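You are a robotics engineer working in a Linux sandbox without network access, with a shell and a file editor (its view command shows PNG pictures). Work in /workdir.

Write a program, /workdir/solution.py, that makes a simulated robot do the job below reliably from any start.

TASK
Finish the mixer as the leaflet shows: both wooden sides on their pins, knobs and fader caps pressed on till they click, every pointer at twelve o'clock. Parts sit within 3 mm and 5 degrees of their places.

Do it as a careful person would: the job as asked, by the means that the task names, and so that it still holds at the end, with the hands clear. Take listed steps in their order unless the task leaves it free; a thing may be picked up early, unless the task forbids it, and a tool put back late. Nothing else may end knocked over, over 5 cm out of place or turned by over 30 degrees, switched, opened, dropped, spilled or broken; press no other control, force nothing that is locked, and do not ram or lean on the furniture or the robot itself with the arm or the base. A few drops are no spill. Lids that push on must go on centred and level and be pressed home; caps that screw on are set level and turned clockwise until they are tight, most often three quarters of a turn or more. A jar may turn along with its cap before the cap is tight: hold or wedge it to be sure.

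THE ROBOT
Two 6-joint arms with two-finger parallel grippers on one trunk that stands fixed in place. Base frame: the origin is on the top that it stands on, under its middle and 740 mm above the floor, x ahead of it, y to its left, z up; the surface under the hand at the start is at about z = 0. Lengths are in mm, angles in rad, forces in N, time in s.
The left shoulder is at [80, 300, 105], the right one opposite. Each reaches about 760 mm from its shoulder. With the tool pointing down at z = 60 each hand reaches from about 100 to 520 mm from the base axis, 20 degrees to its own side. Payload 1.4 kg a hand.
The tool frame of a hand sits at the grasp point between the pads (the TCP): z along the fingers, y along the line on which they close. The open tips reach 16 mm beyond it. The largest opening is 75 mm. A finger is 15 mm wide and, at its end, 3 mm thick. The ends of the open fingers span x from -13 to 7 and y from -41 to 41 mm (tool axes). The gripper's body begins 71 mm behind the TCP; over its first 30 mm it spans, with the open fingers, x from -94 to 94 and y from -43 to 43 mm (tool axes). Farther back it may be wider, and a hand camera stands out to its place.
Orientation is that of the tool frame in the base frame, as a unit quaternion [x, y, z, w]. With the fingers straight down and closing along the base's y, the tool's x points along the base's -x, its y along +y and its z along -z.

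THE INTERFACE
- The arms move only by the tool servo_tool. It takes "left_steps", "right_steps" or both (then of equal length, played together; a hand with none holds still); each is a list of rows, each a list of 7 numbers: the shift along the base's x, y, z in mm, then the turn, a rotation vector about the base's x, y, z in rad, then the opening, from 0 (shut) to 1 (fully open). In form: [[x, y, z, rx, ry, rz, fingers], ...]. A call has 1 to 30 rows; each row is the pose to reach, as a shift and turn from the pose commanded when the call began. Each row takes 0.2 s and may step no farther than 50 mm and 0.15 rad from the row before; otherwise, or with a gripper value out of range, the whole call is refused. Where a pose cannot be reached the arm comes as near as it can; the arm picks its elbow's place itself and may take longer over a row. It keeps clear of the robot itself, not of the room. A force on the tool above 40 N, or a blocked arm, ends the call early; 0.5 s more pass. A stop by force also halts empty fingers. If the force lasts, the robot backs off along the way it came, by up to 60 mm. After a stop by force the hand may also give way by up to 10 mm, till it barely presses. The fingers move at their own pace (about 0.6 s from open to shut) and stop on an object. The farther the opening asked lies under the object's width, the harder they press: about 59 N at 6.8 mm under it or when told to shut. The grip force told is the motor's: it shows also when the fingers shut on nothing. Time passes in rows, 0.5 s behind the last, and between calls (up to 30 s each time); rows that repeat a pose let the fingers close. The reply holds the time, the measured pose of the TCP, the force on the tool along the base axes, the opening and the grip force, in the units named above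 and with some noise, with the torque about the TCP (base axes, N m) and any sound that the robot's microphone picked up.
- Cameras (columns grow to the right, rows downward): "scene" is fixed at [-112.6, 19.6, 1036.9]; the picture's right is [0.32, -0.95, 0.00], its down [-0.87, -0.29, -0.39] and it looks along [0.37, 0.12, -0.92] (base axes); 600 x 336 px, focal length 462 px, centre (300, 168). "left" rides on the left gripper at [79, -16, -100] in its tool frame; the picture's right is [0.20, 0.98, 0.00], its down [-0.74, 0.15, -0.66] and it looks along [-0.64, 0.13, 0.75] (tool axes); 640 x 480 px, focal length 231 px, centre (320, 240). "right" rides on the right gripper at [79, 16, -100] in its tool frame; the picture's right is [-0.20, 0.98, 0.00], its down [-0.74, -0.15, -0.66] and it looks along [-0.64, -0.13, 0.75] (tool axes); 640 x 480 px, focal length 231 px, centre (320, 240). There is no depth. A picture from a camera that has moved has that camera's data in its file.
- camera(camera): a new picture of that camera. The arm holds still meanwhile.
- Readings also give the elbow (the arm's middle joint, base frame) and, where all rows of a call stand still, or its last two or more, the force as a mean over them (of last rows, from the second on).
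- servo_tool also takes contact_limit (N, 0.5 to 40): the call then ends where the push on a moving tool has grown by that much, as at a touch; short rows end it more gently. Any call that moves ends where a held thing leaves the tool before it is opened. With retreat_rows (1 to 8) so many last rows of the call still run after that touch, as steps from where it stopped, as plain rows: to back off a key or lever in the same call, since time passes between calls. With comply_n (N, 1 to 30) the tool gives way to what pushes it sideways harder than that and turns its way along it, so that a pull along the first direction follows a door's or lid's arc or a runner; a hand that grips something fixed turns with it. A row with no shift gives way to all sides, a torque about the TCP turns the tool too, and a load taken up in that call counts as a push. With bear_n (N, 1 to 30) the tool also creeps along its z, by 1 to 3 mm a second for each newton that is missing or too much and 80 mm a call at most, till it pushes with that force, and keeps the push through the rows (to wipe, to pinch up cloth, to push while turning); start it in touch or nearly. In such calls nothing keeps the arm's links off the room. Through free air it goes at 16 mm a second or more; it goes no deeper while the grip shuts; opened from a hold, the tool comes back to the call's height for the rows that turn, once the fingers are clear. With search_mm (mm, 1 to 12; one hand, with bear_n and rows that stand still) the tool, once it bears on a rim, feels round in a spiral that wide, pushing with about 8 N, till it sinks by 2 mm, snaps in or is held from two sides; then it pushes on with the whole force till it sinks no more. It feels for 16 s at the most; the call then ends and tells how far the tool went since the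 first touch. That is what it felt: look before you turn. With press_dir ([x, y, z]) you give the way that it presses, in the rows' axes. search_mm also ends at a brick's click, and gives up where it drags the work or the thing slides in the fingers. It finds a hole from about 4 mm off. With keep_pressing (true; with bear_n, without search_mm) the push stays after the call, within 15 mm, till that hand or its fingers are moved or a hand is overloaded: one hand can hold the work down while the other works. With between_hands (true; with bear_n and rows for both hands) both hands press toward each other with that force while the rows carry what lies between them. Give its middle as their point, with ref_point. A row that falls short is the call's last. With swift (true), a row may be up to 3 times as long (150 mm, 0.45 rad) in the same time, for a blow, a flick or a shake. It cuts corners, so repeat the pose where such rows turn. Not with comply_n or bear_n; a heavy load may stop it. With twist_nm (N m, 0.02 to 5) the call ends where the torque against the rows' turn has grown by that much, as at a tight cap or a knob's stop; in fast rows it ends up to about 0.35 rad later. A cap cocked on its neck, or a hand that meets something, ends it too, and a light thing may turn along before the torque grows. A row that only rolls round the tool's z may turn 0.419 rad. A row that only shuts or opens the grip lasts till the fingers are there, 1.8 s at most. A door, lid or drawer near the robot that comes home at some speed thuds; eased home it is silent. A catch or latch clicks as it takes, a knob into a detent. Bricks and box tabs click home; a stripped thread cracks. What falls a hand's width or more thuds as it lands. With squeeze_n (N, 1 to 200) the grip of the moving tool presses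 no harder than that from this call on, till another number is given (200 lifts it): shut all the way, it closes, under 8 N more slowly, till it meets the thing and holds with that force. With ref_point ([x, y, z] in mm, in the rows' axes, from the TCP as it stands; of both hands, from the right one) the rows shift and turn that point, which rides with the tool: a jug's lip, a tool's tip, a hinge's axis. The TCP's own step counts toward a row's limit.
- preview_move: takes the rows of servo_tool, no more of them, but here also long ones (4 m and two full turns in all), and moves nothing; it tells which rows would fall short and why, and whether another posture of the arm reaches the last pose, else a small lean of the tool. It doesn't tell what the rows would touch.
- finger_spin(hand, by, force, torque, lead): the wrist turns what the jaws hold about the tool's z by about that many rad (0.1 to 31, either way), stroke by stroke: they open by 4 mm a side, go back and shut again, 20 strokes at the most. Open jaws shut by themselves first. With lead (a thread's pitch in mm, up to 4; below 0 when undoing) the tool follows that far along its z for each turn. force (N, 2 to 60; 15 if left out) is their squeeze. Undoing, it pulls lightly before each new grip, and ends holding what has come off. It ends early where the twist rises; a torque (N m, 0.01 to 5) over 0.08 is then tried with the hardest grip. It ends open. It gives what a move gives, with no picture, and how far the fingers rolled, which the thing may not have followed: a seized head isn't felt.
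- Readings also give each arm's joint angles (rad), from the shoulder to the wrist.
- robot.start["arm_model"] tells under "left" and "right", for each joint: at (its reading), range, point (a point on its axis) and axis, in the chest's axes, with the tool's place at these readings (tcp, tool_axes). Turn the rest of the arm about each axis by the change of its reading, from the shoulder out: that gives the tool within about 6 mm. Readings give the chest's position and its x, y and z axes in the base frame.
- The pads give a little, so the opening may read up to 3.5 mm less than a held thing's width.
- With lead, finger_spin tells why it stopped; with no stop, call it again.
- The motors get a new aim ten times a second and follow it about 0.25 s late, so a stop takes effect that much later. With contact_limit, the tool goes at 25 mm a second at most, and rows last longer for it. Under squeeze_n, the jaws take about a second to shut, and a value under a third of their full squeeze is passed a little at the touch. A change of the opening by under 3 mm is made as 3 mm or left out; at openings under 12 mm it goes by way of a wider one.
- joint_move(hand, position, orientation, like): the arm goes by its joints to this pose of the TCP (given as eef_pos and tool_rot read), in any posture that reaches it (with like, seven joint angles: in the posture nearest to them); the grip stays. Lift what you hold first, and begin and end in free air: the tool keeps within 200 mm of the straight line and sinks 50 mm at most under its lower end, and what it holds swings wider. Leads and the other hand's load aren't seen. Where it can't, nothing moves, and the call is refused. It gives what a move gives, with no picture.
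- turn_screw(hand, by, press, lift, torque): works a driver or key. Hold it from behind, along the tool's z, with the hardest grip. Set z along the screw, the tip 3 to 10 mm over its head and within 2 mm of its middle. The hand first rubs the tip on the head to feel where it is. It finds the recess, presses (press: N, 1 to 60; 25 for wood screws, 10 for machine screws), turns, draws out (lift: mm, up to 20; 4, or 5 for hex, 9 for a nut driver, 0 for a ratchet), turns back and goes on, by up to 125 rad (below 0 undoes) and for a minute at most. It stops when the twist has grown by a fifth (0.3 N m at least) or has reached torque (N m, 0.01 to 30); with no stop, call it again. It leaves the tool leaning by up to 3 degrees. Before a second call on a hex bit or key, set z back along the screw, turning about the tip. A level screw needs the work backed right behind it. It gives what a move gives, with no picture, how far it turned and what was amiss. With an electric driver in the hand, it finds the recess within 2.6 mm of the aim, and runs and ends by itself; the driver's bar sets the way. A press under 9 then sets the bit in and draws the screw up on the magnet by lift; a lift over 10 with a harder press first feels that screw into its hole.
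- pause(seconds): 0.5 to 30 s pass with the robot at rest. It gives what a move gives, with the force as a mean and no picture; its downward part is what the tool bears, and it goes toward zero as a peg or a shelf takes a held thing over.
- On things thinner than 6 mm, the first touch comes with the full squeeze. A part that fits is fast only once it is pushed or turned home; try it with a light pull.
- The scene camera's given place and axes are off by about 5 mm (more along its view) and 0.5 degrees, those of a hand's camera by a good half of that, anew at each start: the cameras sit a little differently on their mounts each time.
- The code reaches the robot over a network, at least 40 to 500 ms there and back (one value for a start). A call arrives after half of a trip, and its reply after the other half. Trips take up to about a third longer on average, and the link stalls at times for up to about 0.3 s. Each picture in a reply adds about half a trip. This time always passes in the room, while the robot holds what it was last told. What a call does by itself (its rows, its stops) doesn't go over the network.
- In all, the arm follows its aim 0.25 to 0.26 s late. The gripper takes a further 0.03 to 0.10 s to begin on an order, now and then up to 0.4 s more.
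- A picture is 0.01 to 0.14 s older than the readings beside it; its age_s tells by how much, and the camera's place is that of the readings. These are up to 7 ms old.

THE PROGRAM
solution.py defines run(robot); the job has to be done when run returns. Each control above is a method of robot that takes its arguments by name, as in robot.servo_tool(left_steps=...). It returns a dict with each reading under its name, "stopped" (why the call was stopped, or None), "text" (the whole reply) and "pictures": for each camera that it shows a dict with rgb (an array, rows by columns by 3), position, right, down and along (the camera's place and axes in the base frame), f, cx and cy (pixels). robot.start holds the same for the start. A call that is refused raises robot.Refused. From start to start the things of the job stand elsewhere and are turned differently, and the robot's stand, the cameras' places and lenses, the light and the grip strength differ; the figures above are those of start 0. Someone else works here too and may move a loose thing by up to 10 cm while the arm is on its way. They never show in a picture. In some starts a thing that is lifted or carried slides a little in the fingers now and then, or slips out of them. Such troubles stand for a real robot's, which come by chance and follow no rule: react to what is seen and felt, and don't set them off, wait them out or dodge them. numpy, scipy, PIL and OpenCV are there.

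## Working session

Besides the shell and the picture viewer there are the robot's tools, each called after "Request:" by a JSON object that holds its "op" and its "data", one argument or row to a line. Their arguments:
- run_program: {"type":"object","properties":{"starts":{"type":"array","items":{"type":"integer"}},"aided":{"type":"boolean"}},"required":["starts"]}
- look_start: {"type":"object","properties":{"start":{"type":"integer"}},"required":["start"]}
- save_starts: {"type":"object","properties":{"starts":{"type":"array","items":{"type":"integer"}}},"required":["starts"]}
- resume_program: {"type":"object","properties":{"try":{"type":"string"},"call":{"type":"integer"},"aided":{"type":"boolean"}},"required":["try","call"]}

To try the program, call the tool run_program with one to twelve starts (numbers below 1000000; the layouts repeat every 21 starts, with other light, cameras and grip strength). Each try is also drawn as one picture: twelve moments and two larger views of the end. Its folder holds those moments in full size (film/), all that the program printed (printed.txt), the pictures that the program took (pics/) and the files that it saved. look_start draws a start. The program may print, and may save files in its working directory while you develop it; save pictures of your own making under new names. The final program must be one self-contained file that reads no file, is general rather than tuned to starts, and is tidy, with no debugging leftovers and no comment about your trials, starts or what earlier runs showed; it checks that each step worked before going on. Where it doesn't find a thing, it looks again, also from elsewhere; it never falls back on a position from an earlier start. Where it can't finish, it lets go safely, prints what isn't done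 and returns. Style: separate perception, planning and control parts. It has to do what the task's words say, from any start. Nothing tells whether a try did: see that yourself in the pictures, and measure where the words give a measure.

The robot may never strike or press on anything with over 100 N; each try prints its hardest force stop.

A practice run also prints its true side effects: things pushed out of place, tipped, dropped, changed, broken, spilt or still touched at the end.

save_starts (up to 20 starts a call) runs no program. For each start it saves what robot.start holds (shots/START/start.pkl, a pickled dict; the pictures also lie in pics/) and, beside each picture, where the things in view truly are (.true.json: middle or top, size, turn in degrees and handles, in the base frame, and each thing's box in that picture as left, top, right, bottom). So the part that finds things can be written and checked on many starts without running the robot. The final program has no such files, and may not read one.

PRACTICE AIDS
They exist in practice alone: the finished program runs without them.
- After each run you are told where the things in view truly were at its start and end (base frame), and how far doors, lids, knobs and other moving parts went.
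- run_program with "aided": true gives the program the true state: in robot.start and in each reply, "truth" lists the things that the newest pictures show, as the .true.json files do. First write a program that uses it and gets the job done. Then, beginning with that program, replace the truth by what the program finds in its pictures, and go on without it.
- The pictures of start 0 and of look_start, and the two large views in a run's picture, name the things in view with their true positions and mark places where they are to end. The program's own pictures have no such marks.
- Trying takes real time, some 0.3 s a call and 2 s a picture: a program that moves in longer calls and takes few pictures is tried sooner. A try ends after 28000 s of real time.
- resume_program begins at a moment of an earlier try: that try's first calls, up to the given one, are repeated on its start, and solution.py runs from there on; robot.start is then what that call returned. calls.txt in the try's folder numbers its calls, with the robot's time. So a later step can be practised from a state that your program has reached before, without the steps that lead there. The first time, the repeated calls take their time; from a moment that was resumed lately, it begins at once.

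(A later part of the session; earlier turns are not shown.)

Request:
{"op": "run_program", "data": {
  "starts": [44,45,46,48,49,50,52,53,54,56,57,59]
}}

```text
start 44: the program ran to its end; ended at 1130 s after 486 calls; force stops 0; side effects: none; picture: runs/024_start44/film.png
truly, at the start (base frame, mm): mixer middle [321.0, -134.0, 31.0], turned -89.0 degrees; walnut side panel middle [321.0, 39.0, 27.0], turned -98.0 degrees; walnut side panel middle [325.0, -283.0, 27.0], turned -89.0 degrees; red mixer knob middle [99.0, 1.0, 9.0], turned 57.0 degrees; red mixer knob middle [420.0, -395.0, 9.0], turned -104.0 degrees; red mixer knob middle [318.0, 233.0, 9.0], turned -152.0 degrees; red mixer knob middle [179.0, -189.0, 9.0], turned 85.0 degrees; blue mixer knob middle [336.0, 181.0, 9.0], turned 98.0 degrees; blue mixer knob middle [342.0, -323.0, 9.0], turned -46.0 degrees; blue mixer knob middle [193.0, -413.0, 9.0], turned 108.0 degrees; blue mixer knob middle [434.0, 127.0, 9.0], turned -122.0 degrees; yellow mixer knob middle [265.0, -340.0, 9.0], turned -30.0 degrees; white fader cap middle [300.0, 142.0, 7.0], turned 74.0 degrees; white fader cap middle [310.0, -433.0, 7.0], turned 20.0 degrees; white fader cap middle [166.0, 20.0, 7.0], turned -77.0 degrees; white fader cap middle [424.0, -336.0, 7.0], turned 29.0 degrees
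truly, at the end (base frame, mm): mixer middle [321.0, -134.0, 31.0], turned -89.0 degrees; walnut side panel middle [320.0, -20.0, 33.0], turned -89.0 degrees; walnut side panel middle [322.0, -248.0, 33.0], turned -89.0 degrees; red mixer knob middle [388.0, -52.0, 59.0], turned -89.0 degrees; red mixer knob middle [390.0, -172.0, 59.0], turned -88.0 degrees; red mixer knob middle [389.0, -132.0, 59.0], turned -90.0 degrees; red mixer knob middle [389.0, -92.0, 59.0], turned -89.0 degrees; blue mixer knob middle [347.0, -92.0, 59.0], turned -90.0 degrees; blue mixer knob middle [348.0, -172.0, 59.0], turned -87.0 degrees; blue mixer knob middle [346.0, -52.0, 59.0], turned -89.0 degrees; yellow mixer knob middle [369.0, -214.0, 59.0], turned -88.0 degrees; white fader cap middle [260.0, -173.0, 57.0], turned -89.0 degrees; white fader cap middle [290.0, -53.0, 57.0], turned 91.0 degrees; white fader cap middle [266.0, -93.0, 57.0], turned -90.0 degrees; white fader cap middle [281.0, -133.0, 57.0], turned 91.0 degrees; green fader cap middle [286.0, -215.0, 57.0], turned 90.0 degrees
walnut side: it was not seen in the fingers
blue knob: it is not where it was seen
Not done: a blue knob is not fitted

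start 45: the program ran to its end; ended at 1197 s after 501 calls; force stops 0; side effects: none; picture: runs/024_start45/film.png
truly, at the start (base frame, mm): mixer middle [256.0, 265.0, 31.0], turned -93.0 degrees; walnut side panel middle [408.0, 624.0, 27.0], turned 93.0 degrees; walnut side panel middle [183.0, 15.0, 27.0], turned 13.0 degrees; red mixer knob middle [317.0, 466.0, 9.0], turned -151.0 degrees; red mixer knob middle [391.0, 24.0, 9.0], turned -118.0 degrees; red mixer knob middle [307.0, 507.0, 9.0], turned -64.0 degrees; red mixer knob middle [239.0, 59.0, 9.0], turned 152.0 degrees; blue mixer knob middle [406.0, 557.0, 9.0], turned -139.0 degrees; blue mixer knob middle [381.0, 85.0, 9.0], turned -67.0 degrees; blue mixer knob middle [225.0, -109.0, 9.0], turned 180.0 degrees; blue mixer knob middle [478.0, 526.0, 9.0], turned -11.0 degrees; yellow mixer knob middle [297.0, 61.0, 9.0], turned -66.0 degrees; white fader cap middle [99.0, 550.0, 7.0], turned 67.0 degrees; white fader cap middle [346.0, -29.0, 7.0], turned 134.0 degrees; white fader cap middle [250.0, 526.0, 7.0], turned -91.0 degrees; white fader cap middle [448.0, 264.0, 7.0], turned -69.0 degrees
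truly, at the end (base frame, mm): mixer middle [256.0, 265.0, 31.0], turned -93.0 degrees; walnut side panel middle [250.0, 151.0, 33.0], turned 87.0 degrees; walnut side panel middle [262.0, 378.0, 33.0], turned 87.0 degrees; red mixer knob middle [322.0, 223.0, 59.0], turned -94.0 degrees; red mixer knob middle [326.0, 303.0, 59.0], turned -92.0 degrees; red mixer knob middle [328.0, 343.0, 59.0], turned -93.0 degrees; red mixer knob middle [324.0, 263.0, 59.0], turned -93.0 degrees; blue mixer knob middle [282.0, 265.0, 59.0], turned -93.0 degrees; blue mixer knob middle [280.0, 225.0, 59.0], turned -91.0 degrees; blue mixer knob middle [287.0, 345.0, 59.0], turned -90.0 degrees; blue mixer knob middle [285.0, 305.0, 59.0], turned -94.0 degrees; yellow mixer knob middle [299.0, 182.0, 59.0], turned -92.0 degrees; white fader cap middle [217.0, 269.0, 57.0], turned 88.0 degrees; white fader cap middle [231.0, 348.0, 57.0], turned 88.0 degrees; white fader cap middle [193.0, 230.0, 57.0], turned -93.0 degrees; white fader cap middle [204.0, 309.0, 57.0], turned -93.0 degrees
white cap: it is not where it was seen
white cap: it would not go on
The mixer is finished.

start 46: the program ran to its end; ended at 1117 s after 514 calls; force stops 0; side effects: none; picture: runs/024_start46/film.png
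truly, at the start (base frame, mm): mixer middle [279.0, 365.0, 31.0], turned -1.0 degrees; walnut side panel middle [101.0, 569.0, 27.0], turned -4.0 degrees; walnut side panel middle [435.0, 64.0, 27.0], turned 100.0 degrees; red mixer knob middle [209.0, 621.0, 9.0], turned -142.0 degrees; red mixer knob middle [331.0, 703.0, 9.0], turned 172.0 degrees; blue mixer knob middle [231.0, 510.0, 9.0], turned -91.0 degrees; blue mixer knob middle [473.0, 163.0, 9.0], turned 163.0 degrees; blue mixer knob middle [345.0, 630.0, 9.0], turned -78.0 degrees; yellow mixer knob middle [288.0, 108.0, 9.0], turned -106.0 degrees; white fader cap middle [153.0, 534.0, 7.0], turned -99.0 degrees; white fader cap middle [380.0, 131.0, 7.0], turned -92.0 degrees; white fader cap middle [272.0, 515.0, 7.0], turned -99.0 degrees; white fader cap middle [434.0, 201.0, 7.0], turned -170.0 degrees; green fader cap middle [391.0, 565.0, 7.0], turned 95.0 degrees; modular synthesiser middle [419.0, -370.0, 72.0], turned -90.0 degrees; red patch lead middle [293.0, -126.0, 2.0]
truly, at the end (base frame, mm): mixer middle [279.0, 365.0, 31.0], turned -1.0 degrees; walnut side panel middle [393.0, 363.0, 33.0], turned 179.0 degrees; walnut side panel middle [165.0, 367.0, 33.0], turned 179.0 degrees; red mixer knob middle [239.0, 434.0, 59.0], turned -1.0 degrees; red mixer knob middle [319.0, 433.0, 59.0], turned 0.0 degrees; red mixer knob middle [199.0, 435.0, 59.0], turned 0.0 degrees; red mixer knob middle [279.0, 433.0, 59.0], turned -1.0 degrees; blue mixer knob middle [238.0, 392.0, 59.0], turned 0.0 degrees; blue mixer knob middle [278.0, 391.0, 59.0], turned -2.0 degrees; blue mixer knob middle [318.0, 391.0, 59.0], turned 0.0 degrees; blue mixer knob middle [198.0, 393.0, 59.0],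 turned 0.0 degrees; yellow mixer knob middle [360.0, 411.0, 59.0], turned 0.0 degrees; white fader cap middle [316.0, 303.0, 57.0], turned 178.0 degrees; white fader cap middle [276.0, 325.0, 57.0], turned -1.0 degrees; white fader cap middle [197.0, 337.0, 57.0], turned 179.0 degrees; white fader cap middle [236.0, 311.0, 57.0], turned -1.0 degrees
red knob: it would not go on
white cap: it would not go on
The mixer is finished.

start 48: the program ran to its end; ended at 1128 s after 553 calls; force stops 0; side effects: none; picture: runs/024_start48/film.png
truly, at the start (base frame, mm): mixer middle [288.0, -211.0, 31.0], turned 176.0 degrees; walnut side panel middle [194.0, -60.0, 27.0], turned 80.0 degrees; walnut side panel middle [286.0, -347.0, 27.0], turned -86.0 degrees; red mixer knob middle [215.0, 36.0, 9.0], turned -87.0 degrees; red mixer knob middle [361.0, -582.0, 9.0], turned -1.0 degrees; red mixer knob middle [399.0, 92.0, 9.0], turned -95.0 degrees; red mixer knob middle [246.0, -394.0, 9.0], turned -167.0 degrees; blue mixer knob middle [282.0, 57.0, 9.0], turned -169.0 degrees; blue mixer knob middle [288.0, -448.0, 9.0], turned -68.0 degrees; blue mixer knob middle [121.0, -491.0, 9.0], turned 65.0 degrees; blue mixer knob middle [348.0, -61.0, 9.0], turned 32.0 degrees; yellow mixer knob middle [348.0, -495.0, 9.0], turned 80.0 degrees; white fader cap middle [231.0, 80.0, 7.0], turned -80.0 degrees; white fader cap middle [398.0, -496.0, 7.0], turned -5.0 degrees; white fader cap middle [393.0, -38.0, 7.0], turned -108.0 degrees; white fader cap middle [499.0, -490.0, 7.0], turned -141.0 degrees
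truly, at the end (base frame, mm): mixer middle [288.0, -211.0, 31.0], turned 176.0 degrees; walnut side panel middle [174.0, -203.0, 33.0], turned -4.0 degrees; walnut side panel middle [402.0, -219.0, 33.0], turned -4.0 degrees; red mixer knob middle [325.0, -282.0, 59.0], turned 180.0 degrees; red mixer knob middle [245.0, -276.0, 59.0], turned 177.0 degrees; red mixer knob middle [365.0, -285.0, 59.0], turned 174.0 degrees; red mixer knob middle [285.0, -279.0, 59.0], turned 174.0 degrees; blue mixer knob middle [328.0, -240.0, 59.0], turned 176.0 degrees; blue mixer knob middle [288.0, -237.0, 59.0], turned 177.0 degrees; blue mixer knob middle [368.0, -243.0, 59.0], turned 175.0 degrees; blue mixer knob middle [248.0, -234.0, 59.0], turned 175.0 degrees; yellow mixer knob middle [205.0, -252.0, 59.0], turned 175.0 degrees; white fader cap middle [293.0, -171.0, 57.0], turned -5.0 degrees; white fader cap middle [254.0, -147.0, 57.0], turned 176.0 degrees; white fader cap middle [334.0, -159.0, 57.0], turned -4.0 degrees; white fader cap middle [372.0, -187.0, 57.0], turned -3.0 degrees
walnut side: stopped in row 3 (right hand): the held thing left the tool; the commanded pose is now the measured one
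walnut side: stopped in row 4 (right hand): the held thing left the tool; the commanded pose is now the measured one
walnut side: it was not seen in the fingers
walnut side: it was not seen in the fingers
walnut side: it was not seen in the fingers
walnut side: it was not seen in the fingers
white cap: it is not where it was seen
The mixer is finished.

start 49: the program ran to its end; ended at 1076 s after 464 calls; force stops 0; side effects: none; picture: runs/024_start49/film.png
truly, at the start (base frame, mm): mixer middle [276.0, -11.0, 31.0], turned -93.0 degrees; walnut side panel middle [450.0, 153.0, 27.0], turned -10.0 degrees; walnut side panel middle [382.0, -182.0, 27.0], turned -94.0 degrees; red mixer knob middle [126.0, 68.0, 9.0], turned -160.0 degrees; red mixer knob middle [283.0, -279.0, 9.0], turned -142.0 degrees; red mixer knob middle [419.0, 284.0, 9.0], turned -162.0 degrees; red mixer knob middle [193.0, -185.0, 9.0], turned 30.0 degrees; blue mixer knob middle [284.0, 320.0, 9.0], turned 124.0 degrees; blue mixer knob middle [340.0, -270.0, 9.0], turned 141.0 degrees; blue mixer knob middle [299.0, -355.0, 9.0], turned -144.0 degrees; blue mixer knob middle [395.0, 189.0, 9.0], turned -86.0 degrees; yellow mixer knob middle [245.0, -235.0, 9.0], turned -10.0 degrees; white fader cap middle [367.0, -326.0, 7.0], turned 150.0 degrees; white fader cap middle [305.0, 148.0, 7.0], turned 58.0 degrees; white fader cap middle [443.0, -241.0, 7.0], turned -49.0 degrees; green fader cap middle [271.0, 232.0, 7.0], turned 125.0 degrees
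truly, at the end (base frame, mm): mixer middle [276.0, -11.0, 31.0], turned -93.0 degrees; walnut side panel middle [281.0, 102.0, 33.0], turned -93.0 degrees; walnut side panel middle [270.0, -125.0, 33.0], turned -93.0 degrees; red mixer knob middle [342.0, -53.0, 59.0], turned -91.0 degrees; red mixer knob middle [344.0, -13.0, 59.0], turned -94.0 degrees; blue mixer knob middle [302.0, -11.0, 59.0], turned -93.0 degrees; blue mixer knob middle [300.0, -51.0, 59.0], turned -94.0 degrees; blue mixer knob middle [304.0, 29.0, 59.0], turned -93.0 degrees; blue mixer knob middle [306.0, 69.0, 59.0], turned -93.0 degrees; yellow mixer knob middle [318.0, -94.0, 59.0], turned -93.0 degrees; white fader cap middle [212.0, -46.0, 57.0], turned -93.0 degrees; white fader cap middle [223.0, 33.0, 57.0], turned -94.0 degrees; white fader cap middle [250.0, 72.0, 57.0], turned -93.0 degrees; white fader cap middle [236.0, -7.0, 57.0], turned 87.0 degrees; green fader cap middle [236.0, -89.0, 57.0], turned -93.0 degrees; band t-shirt middle [317.0, 463.0, 30.0], its own corners (two of the hem, then the upper outer ends) [[211.0, 504.0, 3.0], [310.0, 396.0, 1.0], [320.0, 422.0, 1.0], [282.0, 544.0, 1.0]], the middle of its top edge [396.0, 450.0, 4.0], 19% lying open
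The mixer is finished.

start 50: the program ran to its end; ended at 1197 s after 535 calls; force stops 0; side effects: none; picture: runs/024_start50/film.png
truly, at the start (base frame, mm): mixer middle [341.0, -28.0, 31.0], turned -94.0 degrees; walnut side panel middle [267.0, 130.0, 27.0], turned 92.0 degrees; walnut side panel middle [325.0, -183.0, 27.0], turned -89.0 degrees; red mixer knob middle [136.0, 45.0, 9.0], turned 166.0 degrees; red mixer knob middle [412.0, -339.0, 9.0], turned 107.0 degrees; red mixer knob middle [377.0, 214.0, 9.0], turned -25.0 degrees; red mixer knob middle [72.0, -55.0, 9.0], turned -64.0 degrees; blue mixer knob middle [380.0, 271.0, 9.0], turned 19.0 degrees; blue mixer knob middle [429.0, -235.0, 9.0], turned -69.0 degrees; blue mixer knob middle [343.0, -384.0, 9.0], turned -78.0 degrees; blue mixer knob middle [326.0, 243.0, 9.0], turned -165.0 degrees; white fader cap middle [101.0, 153.0, 7.0], turned 126.0 degrees; white fader cap middle [459.0, -323.0, 7.0], turned 86.0 degrees; white fader cap middle [367.0, -328.0, 7.0], turned -7.0 degrees; green fader cap middle [442.0, 141.0, 7.0], turned -134.0 degrees; green patch plug middle [405.0, -431.0, 5.0], turned 90.0 degrees
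truly, at the end (base frame, mm): mixer middle [341.0, -28.0, 31.0], turned -94.0 degrees; walnut side panel middle [350.0, 86.0, 33.0], turned 86.0 degrees; walnut side panel middle [333.0, -141.0, 33.0], turned -94.0 degrees; red mixer knob middle [409.0, -31.0, 59.0], turned -94.0 degrees; red mixer knob middle [406.0, -71.0, 59.0], turned -86.0 degrees; red mixer knob middle [412.0, 9.0, 59.0], turned -90.0 degrees; red mixer knob middle [415.0, 49.0, 59.0], turned -93.0 degrees; blue mixer knob middle [373.0, 52.0, 59.0], turned -93.0 degrees; blue mixer knob middle [367.0, -28.0, 59.0], turned -93.0 degrees; blue mixer knob middle [365.0, -68.0, 59.0], turned -94.0 degrees; blue mixer knob middle [370.0, 12.0, 59.0], turned -95.0 degrees; yellow mixer knob middle [382.0, -111.0, 59.0], turned -93.0 degrees; white fader cap middle [290.0, 18.0, 57.0], turned 86.0 degrees; white fader cap middle [277.0, -62.0, 57.0], turned 86.0 degrees; white fader cap middle [317.0, 56.0, 57.0], turned -94.0 degrees; white fader cap middle [302.0, -23.0, 57.0], turned 86.0 degrees
walnut side: it was not seen in the fingers
red knob: the robot's body is in the way
white cap: it is not where it was seen
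white cap: it could not be lined up
Not done: a red knob sits askew

start 52: the program ran to its end; ended at 1743 s after 718 calls; force stops 0; side effects: none; picture: runs/024_start52/film.png
truly, at the start (base frame, mm): mixer middle [320.0, -6.0, 31.0], turned -92.0 degrees; walnut side panel middle [153.0, -48.0, 27.0], turned -14.0 degrees; walnut side panel middle [335.0, -173.0, 27.0], turned -99.0 degrees; red mixer knob middle [197.0, 165.0, 9.0], turned 116.0 degrees; red mixer knob middle [351.0, -271.0, 9.0], turned -135.0 degrees; red mixer knob middle [451.0, 213.0, 9.0], turned 40.0 degrees; red mixer knob middle [162.0, -195.0, 9.0], turned -146.0 degrees; blue mixer knob middle [337.0, 165.0, 9.0], turned -69.0 degrees; blue mixer knob middle [410.0, -250.0, 9.0], turned -15.0 degrees; blue mixer knob middle [247.0, -278.0, 9.0], turned -91.0 degrees; yellow mixer knob middle [308.0, -243.0, 9.0], turned -35.0 degrees; white fader cap middle [139.0, 236.0, 7.0], turned -28.0 degrees; white fader cap middle [405.0, -373.0, 7.0], turned 168.0 degrees; white fader cap middle [269.0, 155.0, 7.0], turned -96.0 degrees; white fader cap middle [448.0, -245.0, 7.0], turned -22.0 degrees; green fader cap middle [445.0, 65.0, 7.0], turned 159.0 degrees
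truly, at the end (base frame, mm): mixer middle [320.0, -6.0, 31.0], turned -92.0 degrees; walnut side panel middle [323.0, 108.0, 33.0], turned 88.0 degrees; walnut side panel middle [316.0, -120.0, 33.0], turned -92.0 degrees; red mixer knob middle [388.0, -6.0, 59.0], turned -91.0 degrees; red mixer knob middle [387.0, -46.0, 59.0], turned -90.0 degrees; red mixer knob middle [390.0, 74.0, 59.0], turned -93.0 degrees; red mixer knob middle [389.0, 34.0, 59.0], turned -89.0 degrees; blue mixer knob middle [347.0, 35.0, 59.0], turned -92.0 degrees; blue mixer knob middle [345.0, -44.0, 59.0], turned -92.0 degrees; blue mixer knob middle [346.0, -4.0, 59.0], turned -93.0 degrees; blue mixer knob middle [348.0, 75.0, 59.0], turned -91.0 degrees; yellow mixer knob middle [364.0, -87.0, 59.0], turned -93.0 degrees; white fader cap middle [257.0, -42.0, 57.0], turned -91.0 degrees; white fader cap middle [266.0, 38.0, 57.0], turned -92.0 degrees; white fader cap middle [292.0, 77.0, 57.0], turned 88.0 degrees; white fader cap middle [280.0, -2.0, 57.0], turned -92.0 degrees
white cap: the robot's body is in the way
white cap: the robot's body is in the way
white cap: the robot's body is in the way
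white cap: the arm fell short
white cap: the robot's body is in the way
white cap: the robot's body is in the way
white cap: the robot's body is in the way
green cap: it is not where it was seen
green cap: it is not where it was seen
Not done: a green cap is not fitted

start 53: the program ran to its end; ended at 1074 s after 501 calls; force stops 0; side effects: none; picture: runs/024_start53/film.png
truly, at the start (base frame, mm): mixer middle [353.0, -126.0, 31.0], turned -89.0 degrees; walnut side panel middle [146.0, -21.0, 27.0], turned 26.0 degrees; walnut side panel middle [384.0, -419.0, 27.0], turned -94.0 degrees; red mixer knob middle [339.0, 39.0, 9.0], turned 117.0 degrees; red mixer knob middle [154.0, -423.0, 9.0], turned 138.0 degrees; red mixer knob middle [476.0, 45.0, 9.0], turned -90.0 degrees; blue mixer knob middle [367.0, 158.0, 9.0], turned -118.0 degrees; blue mixer knob middle [398.0, -352.0, 9.0], turned -27.0 degrees; blue mixer knob middle [217.0, -361.0, 9.0], turned 88.0 degrees; blue mixer knob middle [415.0, 111.0, 9.0], turned 157.0 degrees; yellow mixer knob middle [285.0, -370.0, 9.0], turned -100.0 degrees; white fader cap middle [236.0, 145.0, 7.0], turned -161.0 degrees; white fader cap middle [479.0, -473.0, 7.0], turned 109.0 degrees; white fader cap middle [300.0, 83.0, 7.0], turned 86.0 degrees; white fader cap middle [482.0, -375.0, 7.0], turned -85.0 degrees; green fader cap middle [384.0, 62.0, 7.0], turned -79.0 degrees
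truly, at the end (base frame, mm): mixer middle [353.0, -126.0, 31.0], turned -89.0 degrees; walnut side panel middle [351.0, -12.0, 33.0], turned -89.0 degrees; walnut side panel middle [356.0, -240.0, 33.0], turned -89.0 degrees; red mixer knob middle [421.0, -123.0, 59.0], turned -89.0 degrees; red mixer knob middle [422.0, -163.0, 59.0], turned -89.0 degrees; red mixer knob middle [420.0, -43.0, 59.0], turned -90.0 degrees; red mixer knob middle [421.0, -83.0, 59.0], turned -90.0 degrees; blue mixer knob middle [378.0, -44.0, 59.0], turned -90.0 degrees; blue mixer knob middle [379.0, -123.0, 59.0], turned -87.0 degrees; blue mixer knob middle [379.0, -83.0, 59.0], turned -89.0 degrees; blue mixer knob middle [380.0, -163.0, 59.0], turned -88.0 degrees; yellow mixer knob middle [402.0, -205.0, 59.0], turned -88.0 degrees; white fader cap middle [313.0, -125.0, 57.0], turned 91.0 degrees; white fader cap middle [298.0, -85.0, 57.0], turned -89.0 degrees; white fader cap middle [292.0, -165.0, 57.0], turned -89.0 degrees; green fader cap middle [319.0, -207.0, 57.0], turned 91.0 degrees
red knob: the robot's body is in the way
red knob: the robot's body is in the way
red knob: the robot's body is in the way
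blue knob: a pose is out of reach
The mixer is finished.

start 54: the program ran to its end; ended at 1494 s after 642 calls; force stops 0; side effects: none; picture: runs/024_start54/film.png
truly, at the start (base frame, mm): mixer middle [326.0, -124.0, 31.0], turned -86.0 degrees; walnut side panel middle [295.0, 39.0, 27.0], turned -91.0 degrees; walnut side panel middle [325.0, -283.0, 27.0], turned -89.0 degrees; red mixer knob middle [265.0, 86.0, 9.0], turned 164.0 degrees; red mixer knob middle [327.0, -451.0, 9.0], turned -63.0 degrees; red mixer knob middle [342.0, 98.0, 9.0], turned -60.0 degrees; red mixer knob middle [236.0, -407.0, 9.0], turned -171.0 degrees; blue mixer knob middle [397.0, 166.0, 9.0], turned -103.0 degrees; blue mixer knob middle [324.0, -327.0, 9.0], turned -22.0 degrees; blue mixer knob middle [337.0, 149.0, 9.0], turned -179.0 degrees; yellow mixer knob middle [265.0, -327.0, 9.0], turned 81.0 degrees; white fader cap middle [133.0, 52.0, 7.0], turned -66.0 degrees; white fader cap middle [386.0, -449.0, 7.0], turned -171.0 degrees; white fader cap middle [195.0, 106.0, 7.0], turned -133.0 degrees; white fader cap middle [446.0, -434.0, 7.0], turned -37.0 degrees; green fader cap middle [426.0, 39.0, 7.0], turned -102.0 degrees
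truly, at the end (base frame, mm): mixer middle [326.0, -124.0, 31.0], turned -86.0 degrees; walnut side panel middle [334.0, -238.0, 33.0], turned -86.0 degrees; walnut side panel middle [318.0, -10.0, 33.0], turned 94.0 degrees; red mixer knob middle [394.0, -118.0, 59.0], turned -85.0 degrees; red mixer knob middle [389.0, -38.0, 59.0], turned -85.0 degrees; red mixer knob middle [391.0, -78.0, 59.0], turned -87.0 degrees; red mixer knob middle [397.0, -157.0, 59.0], turned -86.0 degrees; blue mixer knob middle [349.0, -80.0, 59.0], turned -79.0 degrees; blue mixer knob middle [347.0, -40.0, 59.0], turned -87.0 degrees; blue mixer knob middle [352.0, -120.0, 59.0], turned -91.0 degrees; blue mixer knob middle [355.0, -160.0, 59.0], turned -87.0 degrees; yellow mixer knob middle [378.0, -201.0, 59.0], turned -86.0 degrees; white fader cap middle [291.0, -44.0, 57.0], turned -86.0 degrees; white fader cap middle [267.0, -166.0, 57.0], turned -86.0 degrees; white fader cap middle [286.0, -125.0, 57.0], turned -86.0 degrees; white fader cap middle [269.0, -86.0, 57.0], turned 93.0 degrees
walnut side: it was not seen in the fingers
walnut side: it was not seen in the fingers
walnut side: it was not seen in the fingers
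walnut side: it is not where it was seen
green cap: it is not where it was seen
green cap: it is not where it was seen
green cap: stopped in row 9 (left hand): the arm was blocked (hand on something outside); the commanded pose is now the measured one
green cap: it is not where it was seen
green cap: it is not where it was seen
green cap: it is not where it was seen
Not done: a blue knob sits askew

start 56: the program ran to its end; ended at 1018 s after 460 calls; force stops 0; side effects: none; picture: runs/024_start56/film.png
truly, at the start (base frame, mm): mixer middle [304.0, 61.0, 31.0], turned 2.0 degrees; walnut side panel middle [362.0, 252.0, 27.0], turned 85.0 degrees; walnut side panel middle [325.0, -83.0, 27.0], turned -89.0 degrees; red mixer knob middle [326.0, 202.0, 9.0], turned -68.0 degrees; red mixer knob middle [315.0, -178.0, 9.0], turned 36.0 degrees; red mixer knob middle [337.0, 425.0, 9.0], turned -175.0 degrees; red mixer knob middle [169.0, -159.0, 9.0], turned -127.0 degrees; blue mixer knob middle [165.0, 253.0, 9.0], turned 90.0 degrees; blue mixer knob middle [358.0, -149.0, 9.0], turned -148.0 degrees; blue mixer knob middle [236.0, -264.0, 9.0], turned -177.0 degrees; blue mixer knob middle [336.0, 296.0, 9.0], turned -119.0 degrees; yellow mixer knob middle [305.0, -135.0, 9.0], turned -108.0 degrees; white fader cap middle [279.0, 429.0, 7.0], turned 100.0 degrees; white fader cap middle [428.0, -208.0, 7.0], turned 70.0 degrees; white fader cap middle [335.0, 337.0, 7.0], turned -118.0 degrees; white fader cap middle [471.0, -164.0, 7.0], turned 125.0 degrees
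truly, at the end (base frame, mm): mixer middle [304.0, 61.0, 31.0], turned 2.0 degrees; walnut side panel middle [190.0, 57.0, 33.0], turned 2.0 degrees; walnut side panel middle [418.0, 65.0, 33.0], turned -178.0 degrees; red mixer knob middle [300.0, 129.0, 59.0], turned 2.0 degrees; red mixer knob middle [260.0, 128.0, 59.0], turned 2.0 degrees; red mixer knob middle [340.0, 130.0, 59.0], turned 2.0 degrees; red mixer knob middle [220.0, 126.0, 59.0], turned 4.0 degrees; blue mixer knob middle [341.0, 88.0, 59.0], turned 1.0 degrees; blue mixer knob middle [301.0, 87.0, 59.0], turned 2.0 degrees; blue mixer knob middle [261.0, 86.0, 59.0], turned 4.0 degrees; blue mixer knob middle [221.0, 84.0, 59.0], turned 0.0 degrees; yellow mixer knob middle [382.0, 111.0, 59.0], turned 2.0 degrees; white fader cap middle [264.0, 5.0, 57.0], turned -178.0 degrees; white fader cap middle [303.0, 21.0, 57.0], turned -178.0 degrees; white fader cap middle [344.0, 0.0, 57.0], turned -178.0 degrees; white fader cap middle [223.0, 28.0, 57.0], turned -178.0 degrees
The mixer is finished.

start 57: the program ran to its end; ended at 1220 s after 471 calls; force stops 0; side effects: none; picture: runs/024_start57/film.png
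truly, at the start (base frame, mm): mixer middle [317.0, -157.0, 31.0], turned -86.0 degrees; walnut side panel middle [309.0, 8.0, 27.0], turned -93.0 degrees; walnut side panel middle [446.0, -205.0, 27.0], turned -177.0 degrees; red mixer knob middle [154.0, 5.0, 9.0], turned 108.0 degrees; red mixer knob middle [225.0, -361.0, 9.0], turned -125.0 degrees; red mixer knob middle [348.0, 78.0, 9.0], turned 55.0 degrees; red mixer knob middle [121.0, -216.0, 9.0], turned 175.0 degrees; blue mixer knob middle [403.0, 48.0, 9.0], turned 33.0 degrees; blue mixer knob middle [349.0, -325.0, 9.0], turned -55.0 degrees; blue mixer knob middle [318.0, 155.0, 9.0], turned -69.0 degrees; yellow mixer knob middle [306.0, -336.0, 9.0], turned -64.0 degrees; white fader cap middle [116.0, 87.0, 7.0], turned 2.0 degrees; white fader cap middle [361.0, -377.0, 7.0], turned -3.0 degrees; white fader cap middle [206.0, 50.0, 7.0], turned -126.0 degrees; white fader cap middle [398.0, -347.0, 7.0], turned -79.0 degrees; green fader cap middle [259.0, 76.0, 7.0], turned -130.0 degrees
truly, at the end (base frame, mm): mixer middle [317.0, -157.0, 31.0], turned -86.0 degrees; walnut side panel middle [324.0, -271.0, 33.0], turned -86.0 degrees; walnut side panel middle [309.0, -44.0, 33.0], turned 94.0 degrees; red mixer knob middle [385.0, -151.0, 59.0], turned -86.0 degrees; red mixer knob middle [387.0, -190.0, 59.0], turned -86.0 degrees; red mixer knob middle [382.0, -111.0, 59.0], turned -86.0 degrees; red mixer knob middle [380.0, -71.0, 59.0], turned -86.0 degrees; blue mixer knob middle [340.0, -113.0, 59.0], turned -86.0 degrees; blue mixer knob middle [338.0, -73.0, 59.0], turned -85.0 degrees; blue mixer knob middle [343.0, -153.0, 59.0], turned -87.0 degrees; blue mixer knob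 middle [345.0, -193.0, 59.0], turned -88.0 degrees; yellow mixer knob middle [369.0, -234.0, 59.0], turned -85.0 degrees; white fader cap middle [277.0, -158.0, 57.0], turned -85.0 degrees; white fader cap middle [259.0, -119.0, 57.0], turned 94.0 degrees; white fader cap middle [258.0, -199.0, 57.0], turned -86.0 degrees; white fader cap middle [282.0, -77.0, 57.0], turned 94.0 degrees
red knob: the robot's body is in the way
red knob: the robot's body is in the way
red knob: the robot's body is in the way
red knob: the robot's body is in the way
The mixer is finished.

start 59: the program ran to its end; ended at 972 s after 463 calls; force stops 0; side effects: none; picture: runs/024_start59/film.png
truly, at the start (base frame, mm): mixer middle [351.0, 17.0, 31.0], turned -91.0 degrees; walnut side panel middle [126.0, -23.0, 27.0], turned 15.0 degrees; walnut side panel middle [219.0, -158.0, 27.0], turned 92.0 degrees; red mixer knob middle [238.0, 257.0, 9.0], turned -18.0 degrees; red mixer knob middle [301.0, -271.0, 9.0], turned -172.0 degrees; red mixer knob middle [285.0, 211.0, 9.0], turned 169.0 degrees; red mixer knob middle [247.0, -237.0, 9.0], turned 114.0 degrees; blue mixer knob middle [379.0, 199.0, 9.0], turned -52.0 degrees; blue mixer knob middle [356.0, -143.0, 9.0], turned -76.0 degrees; blue mixer knob middle [237.0, -286.0, 9.0], turned -126.0 degrees; blue mixer knob middle [362.0, 265.0, 9.0], turned 97.0 degrees; yellow mixer knob middle [291.0, -212.0, 9.0], turned -149.0 degrees; white fader cap middle [228.0, 312.0, 7.0], turned 40.0 degrees; white fader cap middle [367.0, -346.0, 7.0], turned -51.0 degrees; white fader cap middle [221.0, 110.0, 7.0], turned -91.0 degrees; white fader cap middle [399.0, -199.0, 7.0], turned 137.0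 degrees
truly, at the end (base frame, mm): mixer middle [351.0, 17.0, 31.0], turned -91.0 degrees; walnut side panel middle [352.0, 131.0, 33.0], turned 89.0 degrees; walnut side panel middle [349.0, -97.0, 33.0], turned 89.0 degrees; red mixer knob middle [420.0, 98.0, 59.0], turned -89.0 degrees; red mixer knob middle [418.0, -22.0, 59.0], turned -90.0 degrees; red mixer knob middle [420.0, 58.0, 59.0], turned -91.0 degrees; red mixer knob middle [419.0, 18.0, 59.0], turned -90.0 degrees; blue mixer knob middle [378.0, 59.0, 59.0], turned -90.0 degrees; blue mixer knob middle [376.0, -21.0, 59.0], turned -91.0 degrees; blue mixer knob middle [377.0, 19.0, 59.0], turned -92.0 degrees; blue mixer knob middle [378.0, 99.0, 59.0], turned -89.0 degrees; yellow mixer knob middle [397.0, -63.0, 59.0], turned -92.0 degrees; white fader cap middle [322.0, 100.0, 57.0], turned -91.0 degrees; white fader cap middle [288.0, -20.0, 57.0], turned -91.0 degrees; white fader cap middle [311.0, 20.0, 57.0], turned 89.0 degrees; white fader cap middle [297.0, 60.0, 57.0], turned 89.0 degrees
white cap: it is not where it was seen
The mixer is finished.
```

```bash
cd /workdir && cat dev/brief.py && python3 dev/brief.py '024_start44' '024_start50' | cut -c1-420
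```

```text
import sys,re,glob
def brief(f):
    out=[]; cur=''
    for l in open(f):
        l=re.sub(' +',' ',l.strip()).replace('[ ','[').replace(' ]',']'); n,_,t=l.partition(' '); w=t.split(' ')
        v=[float(x) for x in re.findall(r'-?\d+\.?\d*',t[t.rfind('['):])] if '[' in t else []
        if ' at [' in t and w[0]!='->': out.append(cur); cur=f'{n} {w[0]}'; last=t; continue
        if w[0]=='->': cur+=' '+re.sub(r'at |open |cost |slot |\.(?=[ \]])','',t[3:]).replace('pitch ','p')
        elif w[0]=='hover': cur+=f' hov{v[2:5]}' if abs(v[2])>12 or max(map(abs,v[3:5]))>5 else ''
        elif w[0]=='close': cur+=f' close{v[2:]}' if abs(v[2])>10 or max(map(abs,v[3:]))>3.5 else ''
        elif w[0]=='down': cur+=f' h{w[-1]}'
        elif w[0] in('grip','recognise','lowered'): pass
        elif w[0]=='hold':
            sh=[float(x) for x in re.findall(r'\d+\.?\d*',t[:t.index(']')])]
            cur+=f' hold{sh}{v}' if max(sh)<.45 or max(map(abs,v[:3]))>2.5 or max(map(abs,v[3:]))>1.8 else ''
        elif w[0]=='face': cur+=f' face{w[1]}{v}' if int(w[1])<50 or max(map(abs,v[3:]))>2.5 else ''
        elif w[0]=='lined': cur+=f' lined{v}' if max(map(abs,v[3:]))>3 else ''
        elif w[0]=='engage': cur+=' e'+t[t.index(']')+2:].split(' ')[0]
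        elif w[0]=='heard': cur+='' if t=='heard snap stopped None' else ' <'+t+'>'
        elif w[0]=='top': cur+=' top'+w[1]
        elif w[0]=='press': cur+=f' P{w[1]}'+('' if w[2]=='True' else 'x')
        elif w[0]=='eased': cur+=(f' tilt{(v[0]**2+v[1]**2)**.5:.1f}' if v[0]**2+v[1]**2>1 else '')+f' d{v[3]},{v[4]},{v[5]}'
        elif w[0]=='check': cur+=f' chk{w[1]} {v[2]}° {v[3]} {v[4]}'+(f' z{v[5]}' if v[5] else '')
        elif w[0] in('mixer','calibrated','sides','levers','end','looking'): out.append(cur); cur=n+' '+t
        else: cur+=' | '+t[:230]
    return "\n".join(o for o in out+[cur] if o)
def dull(l):
    m=re.fullmatch(r'\d+ \w+( hov\[.*?\])? [LR] \[.*?\] p-?\d+ \d+ [\d.]+ -?\d+ h(-?[\d.]+)( e\S+){1,2} P14x? d\S+ chk([\d.]+) (\S+)° (\S+) (\S+)',l)
    return l.split()[1] in('mixer','levers','calibrated') or bool(m) and abs(float(m[2]))<2.5 and abs(float(m[5]))<2.6
ALL='-a' in sys.argv
for a in [a for a in sys.argv[1:] if a!='-a']:
    for f in sorted(glob.glob(f'/workdir/runs/{a}/log.txt')): print('==',f.split('/')[3]); print('\n'.join(l for l in brief(f).split('\n') if ALL or not dull(l)))
== 024_start44
106 sides [1, -1] parts [2, 4, 4, 1, 4, 1] 32
106 walnut R [322 39] p12 34 1.9 -114 close[0.2, -0.7, -12.8, 0.0] h-0.7 hold[0.2][0.0, -0.1, 0.3, -0.2, 0.6, 0.0] | !! walnut side: it was not seen in the fingers | put down [300. 40.] -0.3
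121 walnut hov[-0.1, -0.8, 14.5] R [314 41] p12 34 1.9 -114 h5.2 hold[0.5][0.0, 0.0, 0.2, 0.0, -1.9, 0.0] e-1.0 e-5.3 P14x d1.3,-0.2,0.0 top-0.2 chk0.86 0.0° 0.0 0.5
147 walnut R [326 -282] p0 27 4.1 114 h1.9 hold[0.6][0.0, 0.1, 0.0, -0.2, 3.0, 0.0] e-5.8 P14x d-1.5,-0.3,0.4 top-0.4 chk0.7 -0.5° 0.2 0.1
194 red R [422 -395] p0 35 0.0 38 h0.3 hold[1.0][0.0, 0.0, 0.1, -1.9, -0.1, 0.0] e-3.9 e4.0 e-4.9 P14 d0.8,0.5,-0.9 chk0.83 1.0° 0.2 -0.4
242 red L [314 235] p-12 35 43.4 -2 RELAY h0.5 | put down [220. 40.] -0.2
283 blue R [196 -414] p0 35 0.0 -2 | !! blue knob: it is not where it was seen
355 looking around for blue knob
358 looking around for blue knob
486 end 1129.8 NoneType: None | 
== 024_start50
105 sides [1, -1] parts [2, 4, 4, 1, 4, 1] 49
105 walnut R [315 -185] p0 34 0.3 114 h0.6 hold[0.3][0.0, 0.0, 0.0, -0.4, -0.1, 0.0] | !! walnut side: it was not seen in the fingers | put down [180. -20.] 0.8
121 walnut R [182 -19] p0 34 0.2 114 h2.9 hold[0.4][0.0, 0.0, -0.1, -0.2, 0.1, 0.0] e-5.1 P14x d0.7,-0.4,-0.5 top0.5 chk0.58 -0.5° 0.5 1.4
146 walnut L [264 129] p0 27 3.0 -114 h1.8 lined[-0.2, 0.2, 0.4, 2.2, 0.0, 3.1] e3.6 e0.7 e-4.2 P14x d-3.2,0.2,-0.2 top0.2 chk0.84 0.4° -0.2 0.6
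175 red L [376 211] p0 35 0.4 -42 h-0.2 e-1.0 e-6.9 P14 d-1.1,1.4,0.3 chk0.94 3.0° 0.2 -0.2
197 red hov[-26.5, -2.8, -0.6] R [400 -342] p0 35 0.0 38 h-0.2 e-7.3 P14 d0.1,-1.1,0.4 chk0.83 7.5° -0.5 0.0
219 red R [131 47] p0 35 0.8 -2 h0.5 lined[-0.9, 0.3, 0.2, 1.1, 2.3, 6.3] lined[0.9, -0.4, 0.0, 0.2, -1.6, -7.3] e-10.1 P14 d-1.1,0.0,0.4 chk0.81 -0.1° -0.5 -0.3
243 red R [66 -51] p-12 35 13.8 -82 RELAY | !! red knob: the robot's body is in the way
247 red L [65 -51] p0 35 13.3 -82 RELAY h-0.5 | put down [180. -40.] -0.4
432 white L [267 184] p0 32 0.0 -42 | !! white cap: it is not where it was seen
461 looking around for white cap
468 white L [339 213] p0 42 1.3 -82 h-0.4 hold[0.5, 0.5, 0.7][-0.2, 0.0, 0.0, -0.4, 1.3, -10.7] lined[0.3, 0.0, -0.3, 0.7, 2.1, 11.7] hold[0.8, 0.7, 0.8][0.0, 0.0, 0.0, 0.0, 0.0, -7.3] lined[-0.1, 0.1, 0.1, -0.1, -0.3, 6.2] hold[0.4, 0.5, 0.7][0.0, 0.0, 0.0, 0.0, 0.0, -7.6] lined[-0.2, -0.2, 0.3, -1.8, 0.0, 9.3] | !! white cap: it could not be lined up | put down [200. -20.] -0.3
535 end 1196.6 NoneType: None | 
```

```bash
cd /workdir && python3 dev/brief.py '024_start5[24]' '024_start4[568]' | cut -c1-420
```

```text
== 024_start52
105 sides [1, -1] parts [2, 4, 4, 1, 4, 1] 42
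105 walnut R [340 -177] p0 34 0.2 114 h2.1 e0.0 e-4.9 P14x d-0.5,0.4,0.1 top-0.1 chk0.77 -0.8° 1.0 0.8
132 walnut L [163 -48] p0 34 1.0 -114 h2.1 e-4.7 P14x tilt1.1 d-2.6,-0.8,-0.7 top0.7 chk0.51 0.2° -0.3 0.7
181 red R [356 -275] p0 35 0.0 38 h-0.4 e-7.2 P14 d1.2,0.2,0.0 chk0.86 2.6° 0.4 -0.1
203 red R [168 -198] p-12 35 0.5 -42 h-0.2 e-9.0 P14 d0.5,-0.6,-0.3 chk0.8 3.6° -0.1 -0.4
292 blue L [348 161] p0 35 1.7 -42 h-0.2 hold[1.0][0.0, 0.0, 0.5, -2.3, 0.0, 0.0] e-0.6 e-7.3 P14 d-0.1,-0.5,0.2 chk0.91 0.3° -0.5 -0.3
357 white R [408 -378] p0 32 0.0 -42 h-0.1 e-0.9 e-1.1 e-8.2 P14 d0.2,1.0,0.9 chk0.96 -0.1° 0.3 0.2
401 white L [281 152] p0 42 1.2 -82 h-0.4 hold[0.8][0.0, 0.0, 0.4, -2.2, 0.0, 0.0] e-0.8 e-5.4 P14 d-0.2,0.0,0.9 chk0.96 -0.2° -0.4 -0.1
424 white L [150 234] p-24 32 2.3 38 | !! white cap: the robot's body is in the way
429 white L [151 234] p0 32 5.5 38 | !! white cap: the robot's body is in the way
434 white L [151 236] p12 32 9.4 38 | !! white cap: the robot's body is in the way
439 white | text [1.43, 0.74, 0.76, 1.23, -0.15, -0.38] 32.2 right hand out of reach, approached as far as the arm can: row 9 (row 9: the arm would meet the other arm; short by 18.0 mm and 0.035 rad) | right joints allow a turn about the tool | !! white cap: the arm fell short
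443 white L [151 235] p12 32 15.4 38 | !! white cap: the robot's body is in the way
450 white L [154 234] p-24 25 17.0 38 | !! white cap: the robot's body is in the way
455 white L [153 234] p0 25 22.7 38 | !! white cap: the robot's body is in the way
459 white R [152 235] p-24 42 22.2 38 RELAY h0.2 | put down [340. -200.] -0.4
497 looking around for green cap
604 green | !! green cap: it is not where it was seen
607 looking around for green cap
714 green | !! green cap: it is not where it was seen
718 end 1742.9 NoneType: None | 
== 024_start54
105 sides [1, -1] parts [2, 4, 4, 1, 4, 1] 38
105 walnut R [327 -277] p0 34 0.2 114 h0.5 hold[0.4][0.0, 0.0, 0.3, 0.0, 0.5, 0.0] | !! walnut side: it was not seen in the fingers | put down [180. -120.] 0.1
121 walnut R [179 -120] p0 34 0.2 114 h1.1 hold[0.2][0.0, 0.0, 0.5, 0.0, 1.3, 0.0] | !! walnut side: it was not seen in the fingers | put down [180. -120.] 0.7
135 walnut R [180 -121] p0 34 0.2 114 h0.2 hold[0.2][0.0, 0.0, 0.3, 0.0, 0.7, 0.0] | !! walnut side: it was not seen in the fingers | put down [180. -120.] -0.1
149 walnut R [180 -121] p0 34 0.2 114 | !! walnut side: it is not where it was seen
156 walnut R [291 45] p0 34 0.2 114 h-0.0 hold[0.4][0.0, 0.0, 0.3, 0.1, 0.1, 0.0] e-4.8 P14x d-2.2,2.9,0.2 top-0.2 chk0.17 -0.3° 0.1 0.0
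182 walnut L [179 -121] p0 34 1.3 -114 h-1.1 hold[0.4][0.0, 0.0, -0.1, 0.6, 0.1, 0.0] lined[-0.8, -0.1, -0.3, -0.6, -1.4, 4.0] e-3.8 e-5.1 P14x d-0.4,1.3,0.7 top-0.7 chk0.48 1.2° -1.7 0.5
296 blue R [147 -457] p0 35 0.0 -2 h-0.3 e-8.8 P14 d0.9,0.8,-0.2 chk0.79 -4.3° 0.0 0.2
317 blue R [326 -321] p0 35 0.4 -82 h-0.4 e-0.2 e-7.0 P14 d1.1,0.5,-0.4 chk0.84 3.4° 0.8 -0.3
338 blue R [331 156] p-24 35 1.3 38 h-0.2 lined[0.3, -0.2, 0.3, -2.2, -1.5, 3.1] e0.4 e-4.7 P14 d1.6,-0.2,-0.7 chk0.86 -0.9° 0.0 -0.6
361 blue L [391 174] p12 35 1.9 -42 h-0.3 e-9.4 P14 d-0.9,-0.2,0.5 face89[0.3, -0.4, 0.0, 2.4, 0.1, 3.2] chk0.81 9.2° 0.9 -0.5
383 yellow R [267 -322] p0 41 0.5 80 h-0.2 e-0.1 e-0.5 e-0.3 e-6.4 P14 d-0.9,-0.9,-0.2 chk0.94 -0.4° -0.6 0.0
409 white R [190 109] p0 32 0.0 -2 h-0.5 hold[0.9][0.0, 0.0, -0.2, 0.6, 2.0, 0.0] e-5.5 P14 d0.9,0.4,0.4 chk0.92 0.7° 0.3 0.0
430 white R [389 -442] p0 32 0.0 38 h0.1 e-5.4 P14 d0.5,0.0,0.1 face46[0.1, 0.0, -0.1, 0.4, 0.2, -0.2] chk0.95 1.4° 0.3 0.1
451 white R [449 -426] p0 32 0.0 -42 h0.1 face41[0.1, -0.1, 0.0, -0.3, -0.4, 0.1] e-5.8 P14 d0.1,0.3,0.2 face38[0.0, -0.1, -0.1, 0.3, 0.1, -0.1] chk0.88 -0.6° 0.4 0.2
472 white L [129 55] p0 42 1.3 -82 h-0.6 hold[0.5, 0.4, 0.7][0.0, 0.0, 0.0, 0.0, -0.1, -13.8] lined[0.3, 0.0, 0.0, -2.2, 0.3, 16.9] hold[0.5, 0.6, 0.6][0.0, 0.0, 0.0, 0.0, 0.0, -5.6] e-10.9 P14 tilt1.7 d-1.0,-0.4,20.3 chk0.96 -0.1° 0.4 -0.2
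496 green | !! green cap: it is not where it was seen
500 green R [423 42] p12 42 9.4 80 | !! green cap: it is not where it was seen
508 looking around for green cap
542 green
548 green L [422 41] p34 42 14.6 80 h2.3 hold[0.7][0.0, 0.0, 0.6, -3.6, -1.6, 0.0] e-7.1 P14x d-1.3,-1.3,-0.5 P20x d-1.0,-0.3,-0.8 <heard None stopped stopped in row 9 (left hand): the arm was blocked (hand on something outside); the commanded pose is now the measured one> | text [-1.11, 0.8, 0.97, 0.71, -0.28, -0.4] 23.4 left joints allow a turn about the tool's z of: [1.571, -2.443] | stops so far: 1 | stopped in r
576 green R [181 -125] p0 42 1.1 80 | !! green cap: it is not where it was seen
586 green R [180 -125] p12 42 9.9 80 | !! green cap: it is not where it was seen
593 green R [181 -124] p-12 42 12.1 80 | !! green cap: it is not where it was seen
601 green L [181 -124] p0 32 12.8 80 RELAY h2.2 | put down [160. -140.] 2.3
617 green R [162 -141] p0 42 1.1 80 h-0.2 hold[0.5][0.0, 0.0, -0.2, 1.9, -0.4, 0.0] e-5.6 P14 d0.6,0.6,1.1 chk0.84 0.4° 0.6 -0.2
642 end 1494.3 NoneType: None | 
== 024_start45
108 sides [1, -1] parts [2, 4, 4, 1, 4, 1] 67
108 walnut hov[0.4, 0.1, 8.1] L [181 13] p0 34 0.2 -114 h1.5 e-3.6 e-4.3 P14x d-0.3,0.3,0.1 top-0.1 chk0.43 0.2° -1.6 1.0
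137 walnut hov[-1.5, 3.7, -6.9] L [400 626] p12 34 2.0 114 h1.8 e-3.2 e-4.8 P14x d-0.3,-0.8,0.1 top-0.0 chk0.77 -0.1° -0.4 1.0
245 blue L [398 560] p0 35 0.0 -2 h1.9 lined[-0.8, 0.2, 0.1, -1.2, 1.2, -3.1] e-4.5 P14 d0.4,0.0,-0.2 chk0.94 0.6° -0.1 0.1
266 blue L [377 87] p0 35 0.0 38 h-0.5 e-5.5 P14 d-0.3,0.1,-0.4 chk0.84 3.1° 0.5 -0.3
286 blue L [224 -108] p0 35 0.1 -82 h2.5 hold[1.0][0.0, -0.1, 1.1, -2.6, -0.6, 0.0] e2.6 e-4.5 P14 d0.5,0.5,-0.8 chk0.92 4.6° 0.6 -0.2
352 white L [343 -28] p0 32 0.1 -2 | !! white cap: it is not where it was seen
359 white L [242 527] p0 32 0.1 -2 h-0.4 e-4.0 e3.0 e-3.8 | !! white cap: it would not go on | put down [400. 320.] -0.6
407 white L [400 319] p0 32 0.1 38 h-0.3 e-3.9 e3.0 e-5.2 P14 d0.1,-0.1,-0.3 chk0.99 0.2° -0.3 0.2
455 looking around for white cap
458 white L [292 -82] p0 42 1.7 -82 h-0.3 lined[0.5, -0.6, 0.2, -1.9, 0.5, -3.5] e-5.0 P14 d0.3,0.7,0.5 chk0.98 0.7° -0.5 0.2
501 end 1197.2 NoneType: None | 
== 024_start46
107 sides [1, -1] parts [2, 4, 4, 1, 4, 1] 62
107 walnut L [85 571] p0 34 0.2 114 h2.9 e-6.1 P14x d1.0,-2.0,0.8 top-0.8 chk0.77 0.1° 0.0 -0.3
134 walnut L [427 67] p0 34 1.2 -114 h-0.4 e-4.3 P14x d-0.8,0.6,-0.4 top0.4 chk0.83 0.1° -0.1 -0.2
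181 red L [209 117] p0 35 0.0 -82 h-0.4 e-0.7 e-3.1 e2.2 e-3.0 hold[0.4, 0.4, 0.2][0.0, 0.0, 0.0, 0.1, -0.1, -0.1] e4.7 | !! red knob: it would not go on | put down [260. 220.] -0.8
315 blue L [216 513] p0 35 0.2 -42 h-0.5 hold[0.9][0.0, 0.0, -0.1, -0.2, -2.5, 0.0] e-4.2 P14 d0.1,-0.5,-0.3 chk0.85 0.7° -0.1 0.8
377 white L [423 204] p0 32 0.0 -2 h-0.9 e-4.0 e2.3 e0.4 e-0.2 e-0.1 e-0.2 e-2.7 e4.6 | !! white cap: it would not go on | put down [260. 220.] -0.5
514 end 1117.1 NoneType: None | 
== 024_start48
108 sides [1, -1] parts [2, 4, 4, 1, 4, 1] 28
108 walnut hov[10.0, 0.2, -51.8] R [280 -345] p0 34 0.3 -114 close[-0.2, 0.1, 7.8, 0.0] h1.5 <heard None stopped stopped in row 3 (right hand): the held thing left the tool; the commanded pose is now the measured one> | text [-0.18, -0.06, 1.75, 1.47, 0.0, 0.26] 0.0 right joints allow a turn about the tool's z of: [2.443, -1.92] | stopped in row 3 (right hand): the held thing left the tool; the commanded pose is now 
119 walnut hov[2.4, 1.4, -5.9] R [185 -57] p12 27 12.8 -114 close[0.1, 0.3, 5.2, 0.0] h2.7 <heard None stopped stopped in row 4 (right hand): the held thing left the tool; the commanded pose is now the measured one> | text [0.99, -0.05, 1.71, 1.43, 0.22, 2.01] 0.0 right joints allow a turn about the tool's z of: [4.189, 0.0] | stopped in row 4 (right hand): the held thing left the tool; the commanded pose is now the 
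130 looking around for walnut side
139 walnut R [261 -355] p0 34 0.3 -114 h1.0 e-0.6 e-5.5 P14x d-1.0,0.6,0.0 top-0.0 chk0.43 -1.7° 2.2 0.9
165 walnut R [243 -62] p0 34 1.3 114 h2.0 hold[0.4][0.0, 0.0, -0.1, -0.2, -0.1, 0.0] | !! walnut side: it was not seen in the fingers | put down [180. -380.] 1.4
181 walnut R [180 -381] p0 34 1.3 114 h0.2 hold[0.3][0.0, 0.0, 0.0, -0.3, 0.4, 0.0] | !! walnut side: it was not seen in the fingers | put down [180. -380.] 0.5
195 walnut R [180 -379] p0 34 1.3 114 h0.4 hold[0.4][0.0, 0.0, 0.0, 0.4, 0.1, 0.0] | !! walnut side: it was not seen in the fingers | put down [180. -380.] 0.3
210 walnut R [180 -381] p0 34 1.3 114 h0.7 hold[0.2][0.0, 0.0, 0.1, -0.3, 0.5, 0.0] | !! walnut side: it was not seen in the fingers | put down [180. -380.] 0.7
225 walnut R [180 -378] p0 34 1.3 114 h1.7 e-4.1 P14x d-0.2,-0.6,0.0 top0.0 chk0.62 0.2° -0.1 -0.6
251 red R [212 37] p0 35 0.0 -42 h0.1 e-4.7 P14 d0.6,0.2,0.0 chk0.97 3.5° 0.2 0.2
482 white R [390 -35] p0 32 0.0 -42 | !! white cap: it is not where it was seen
553 end 1127.9 NoneType: None | 
```

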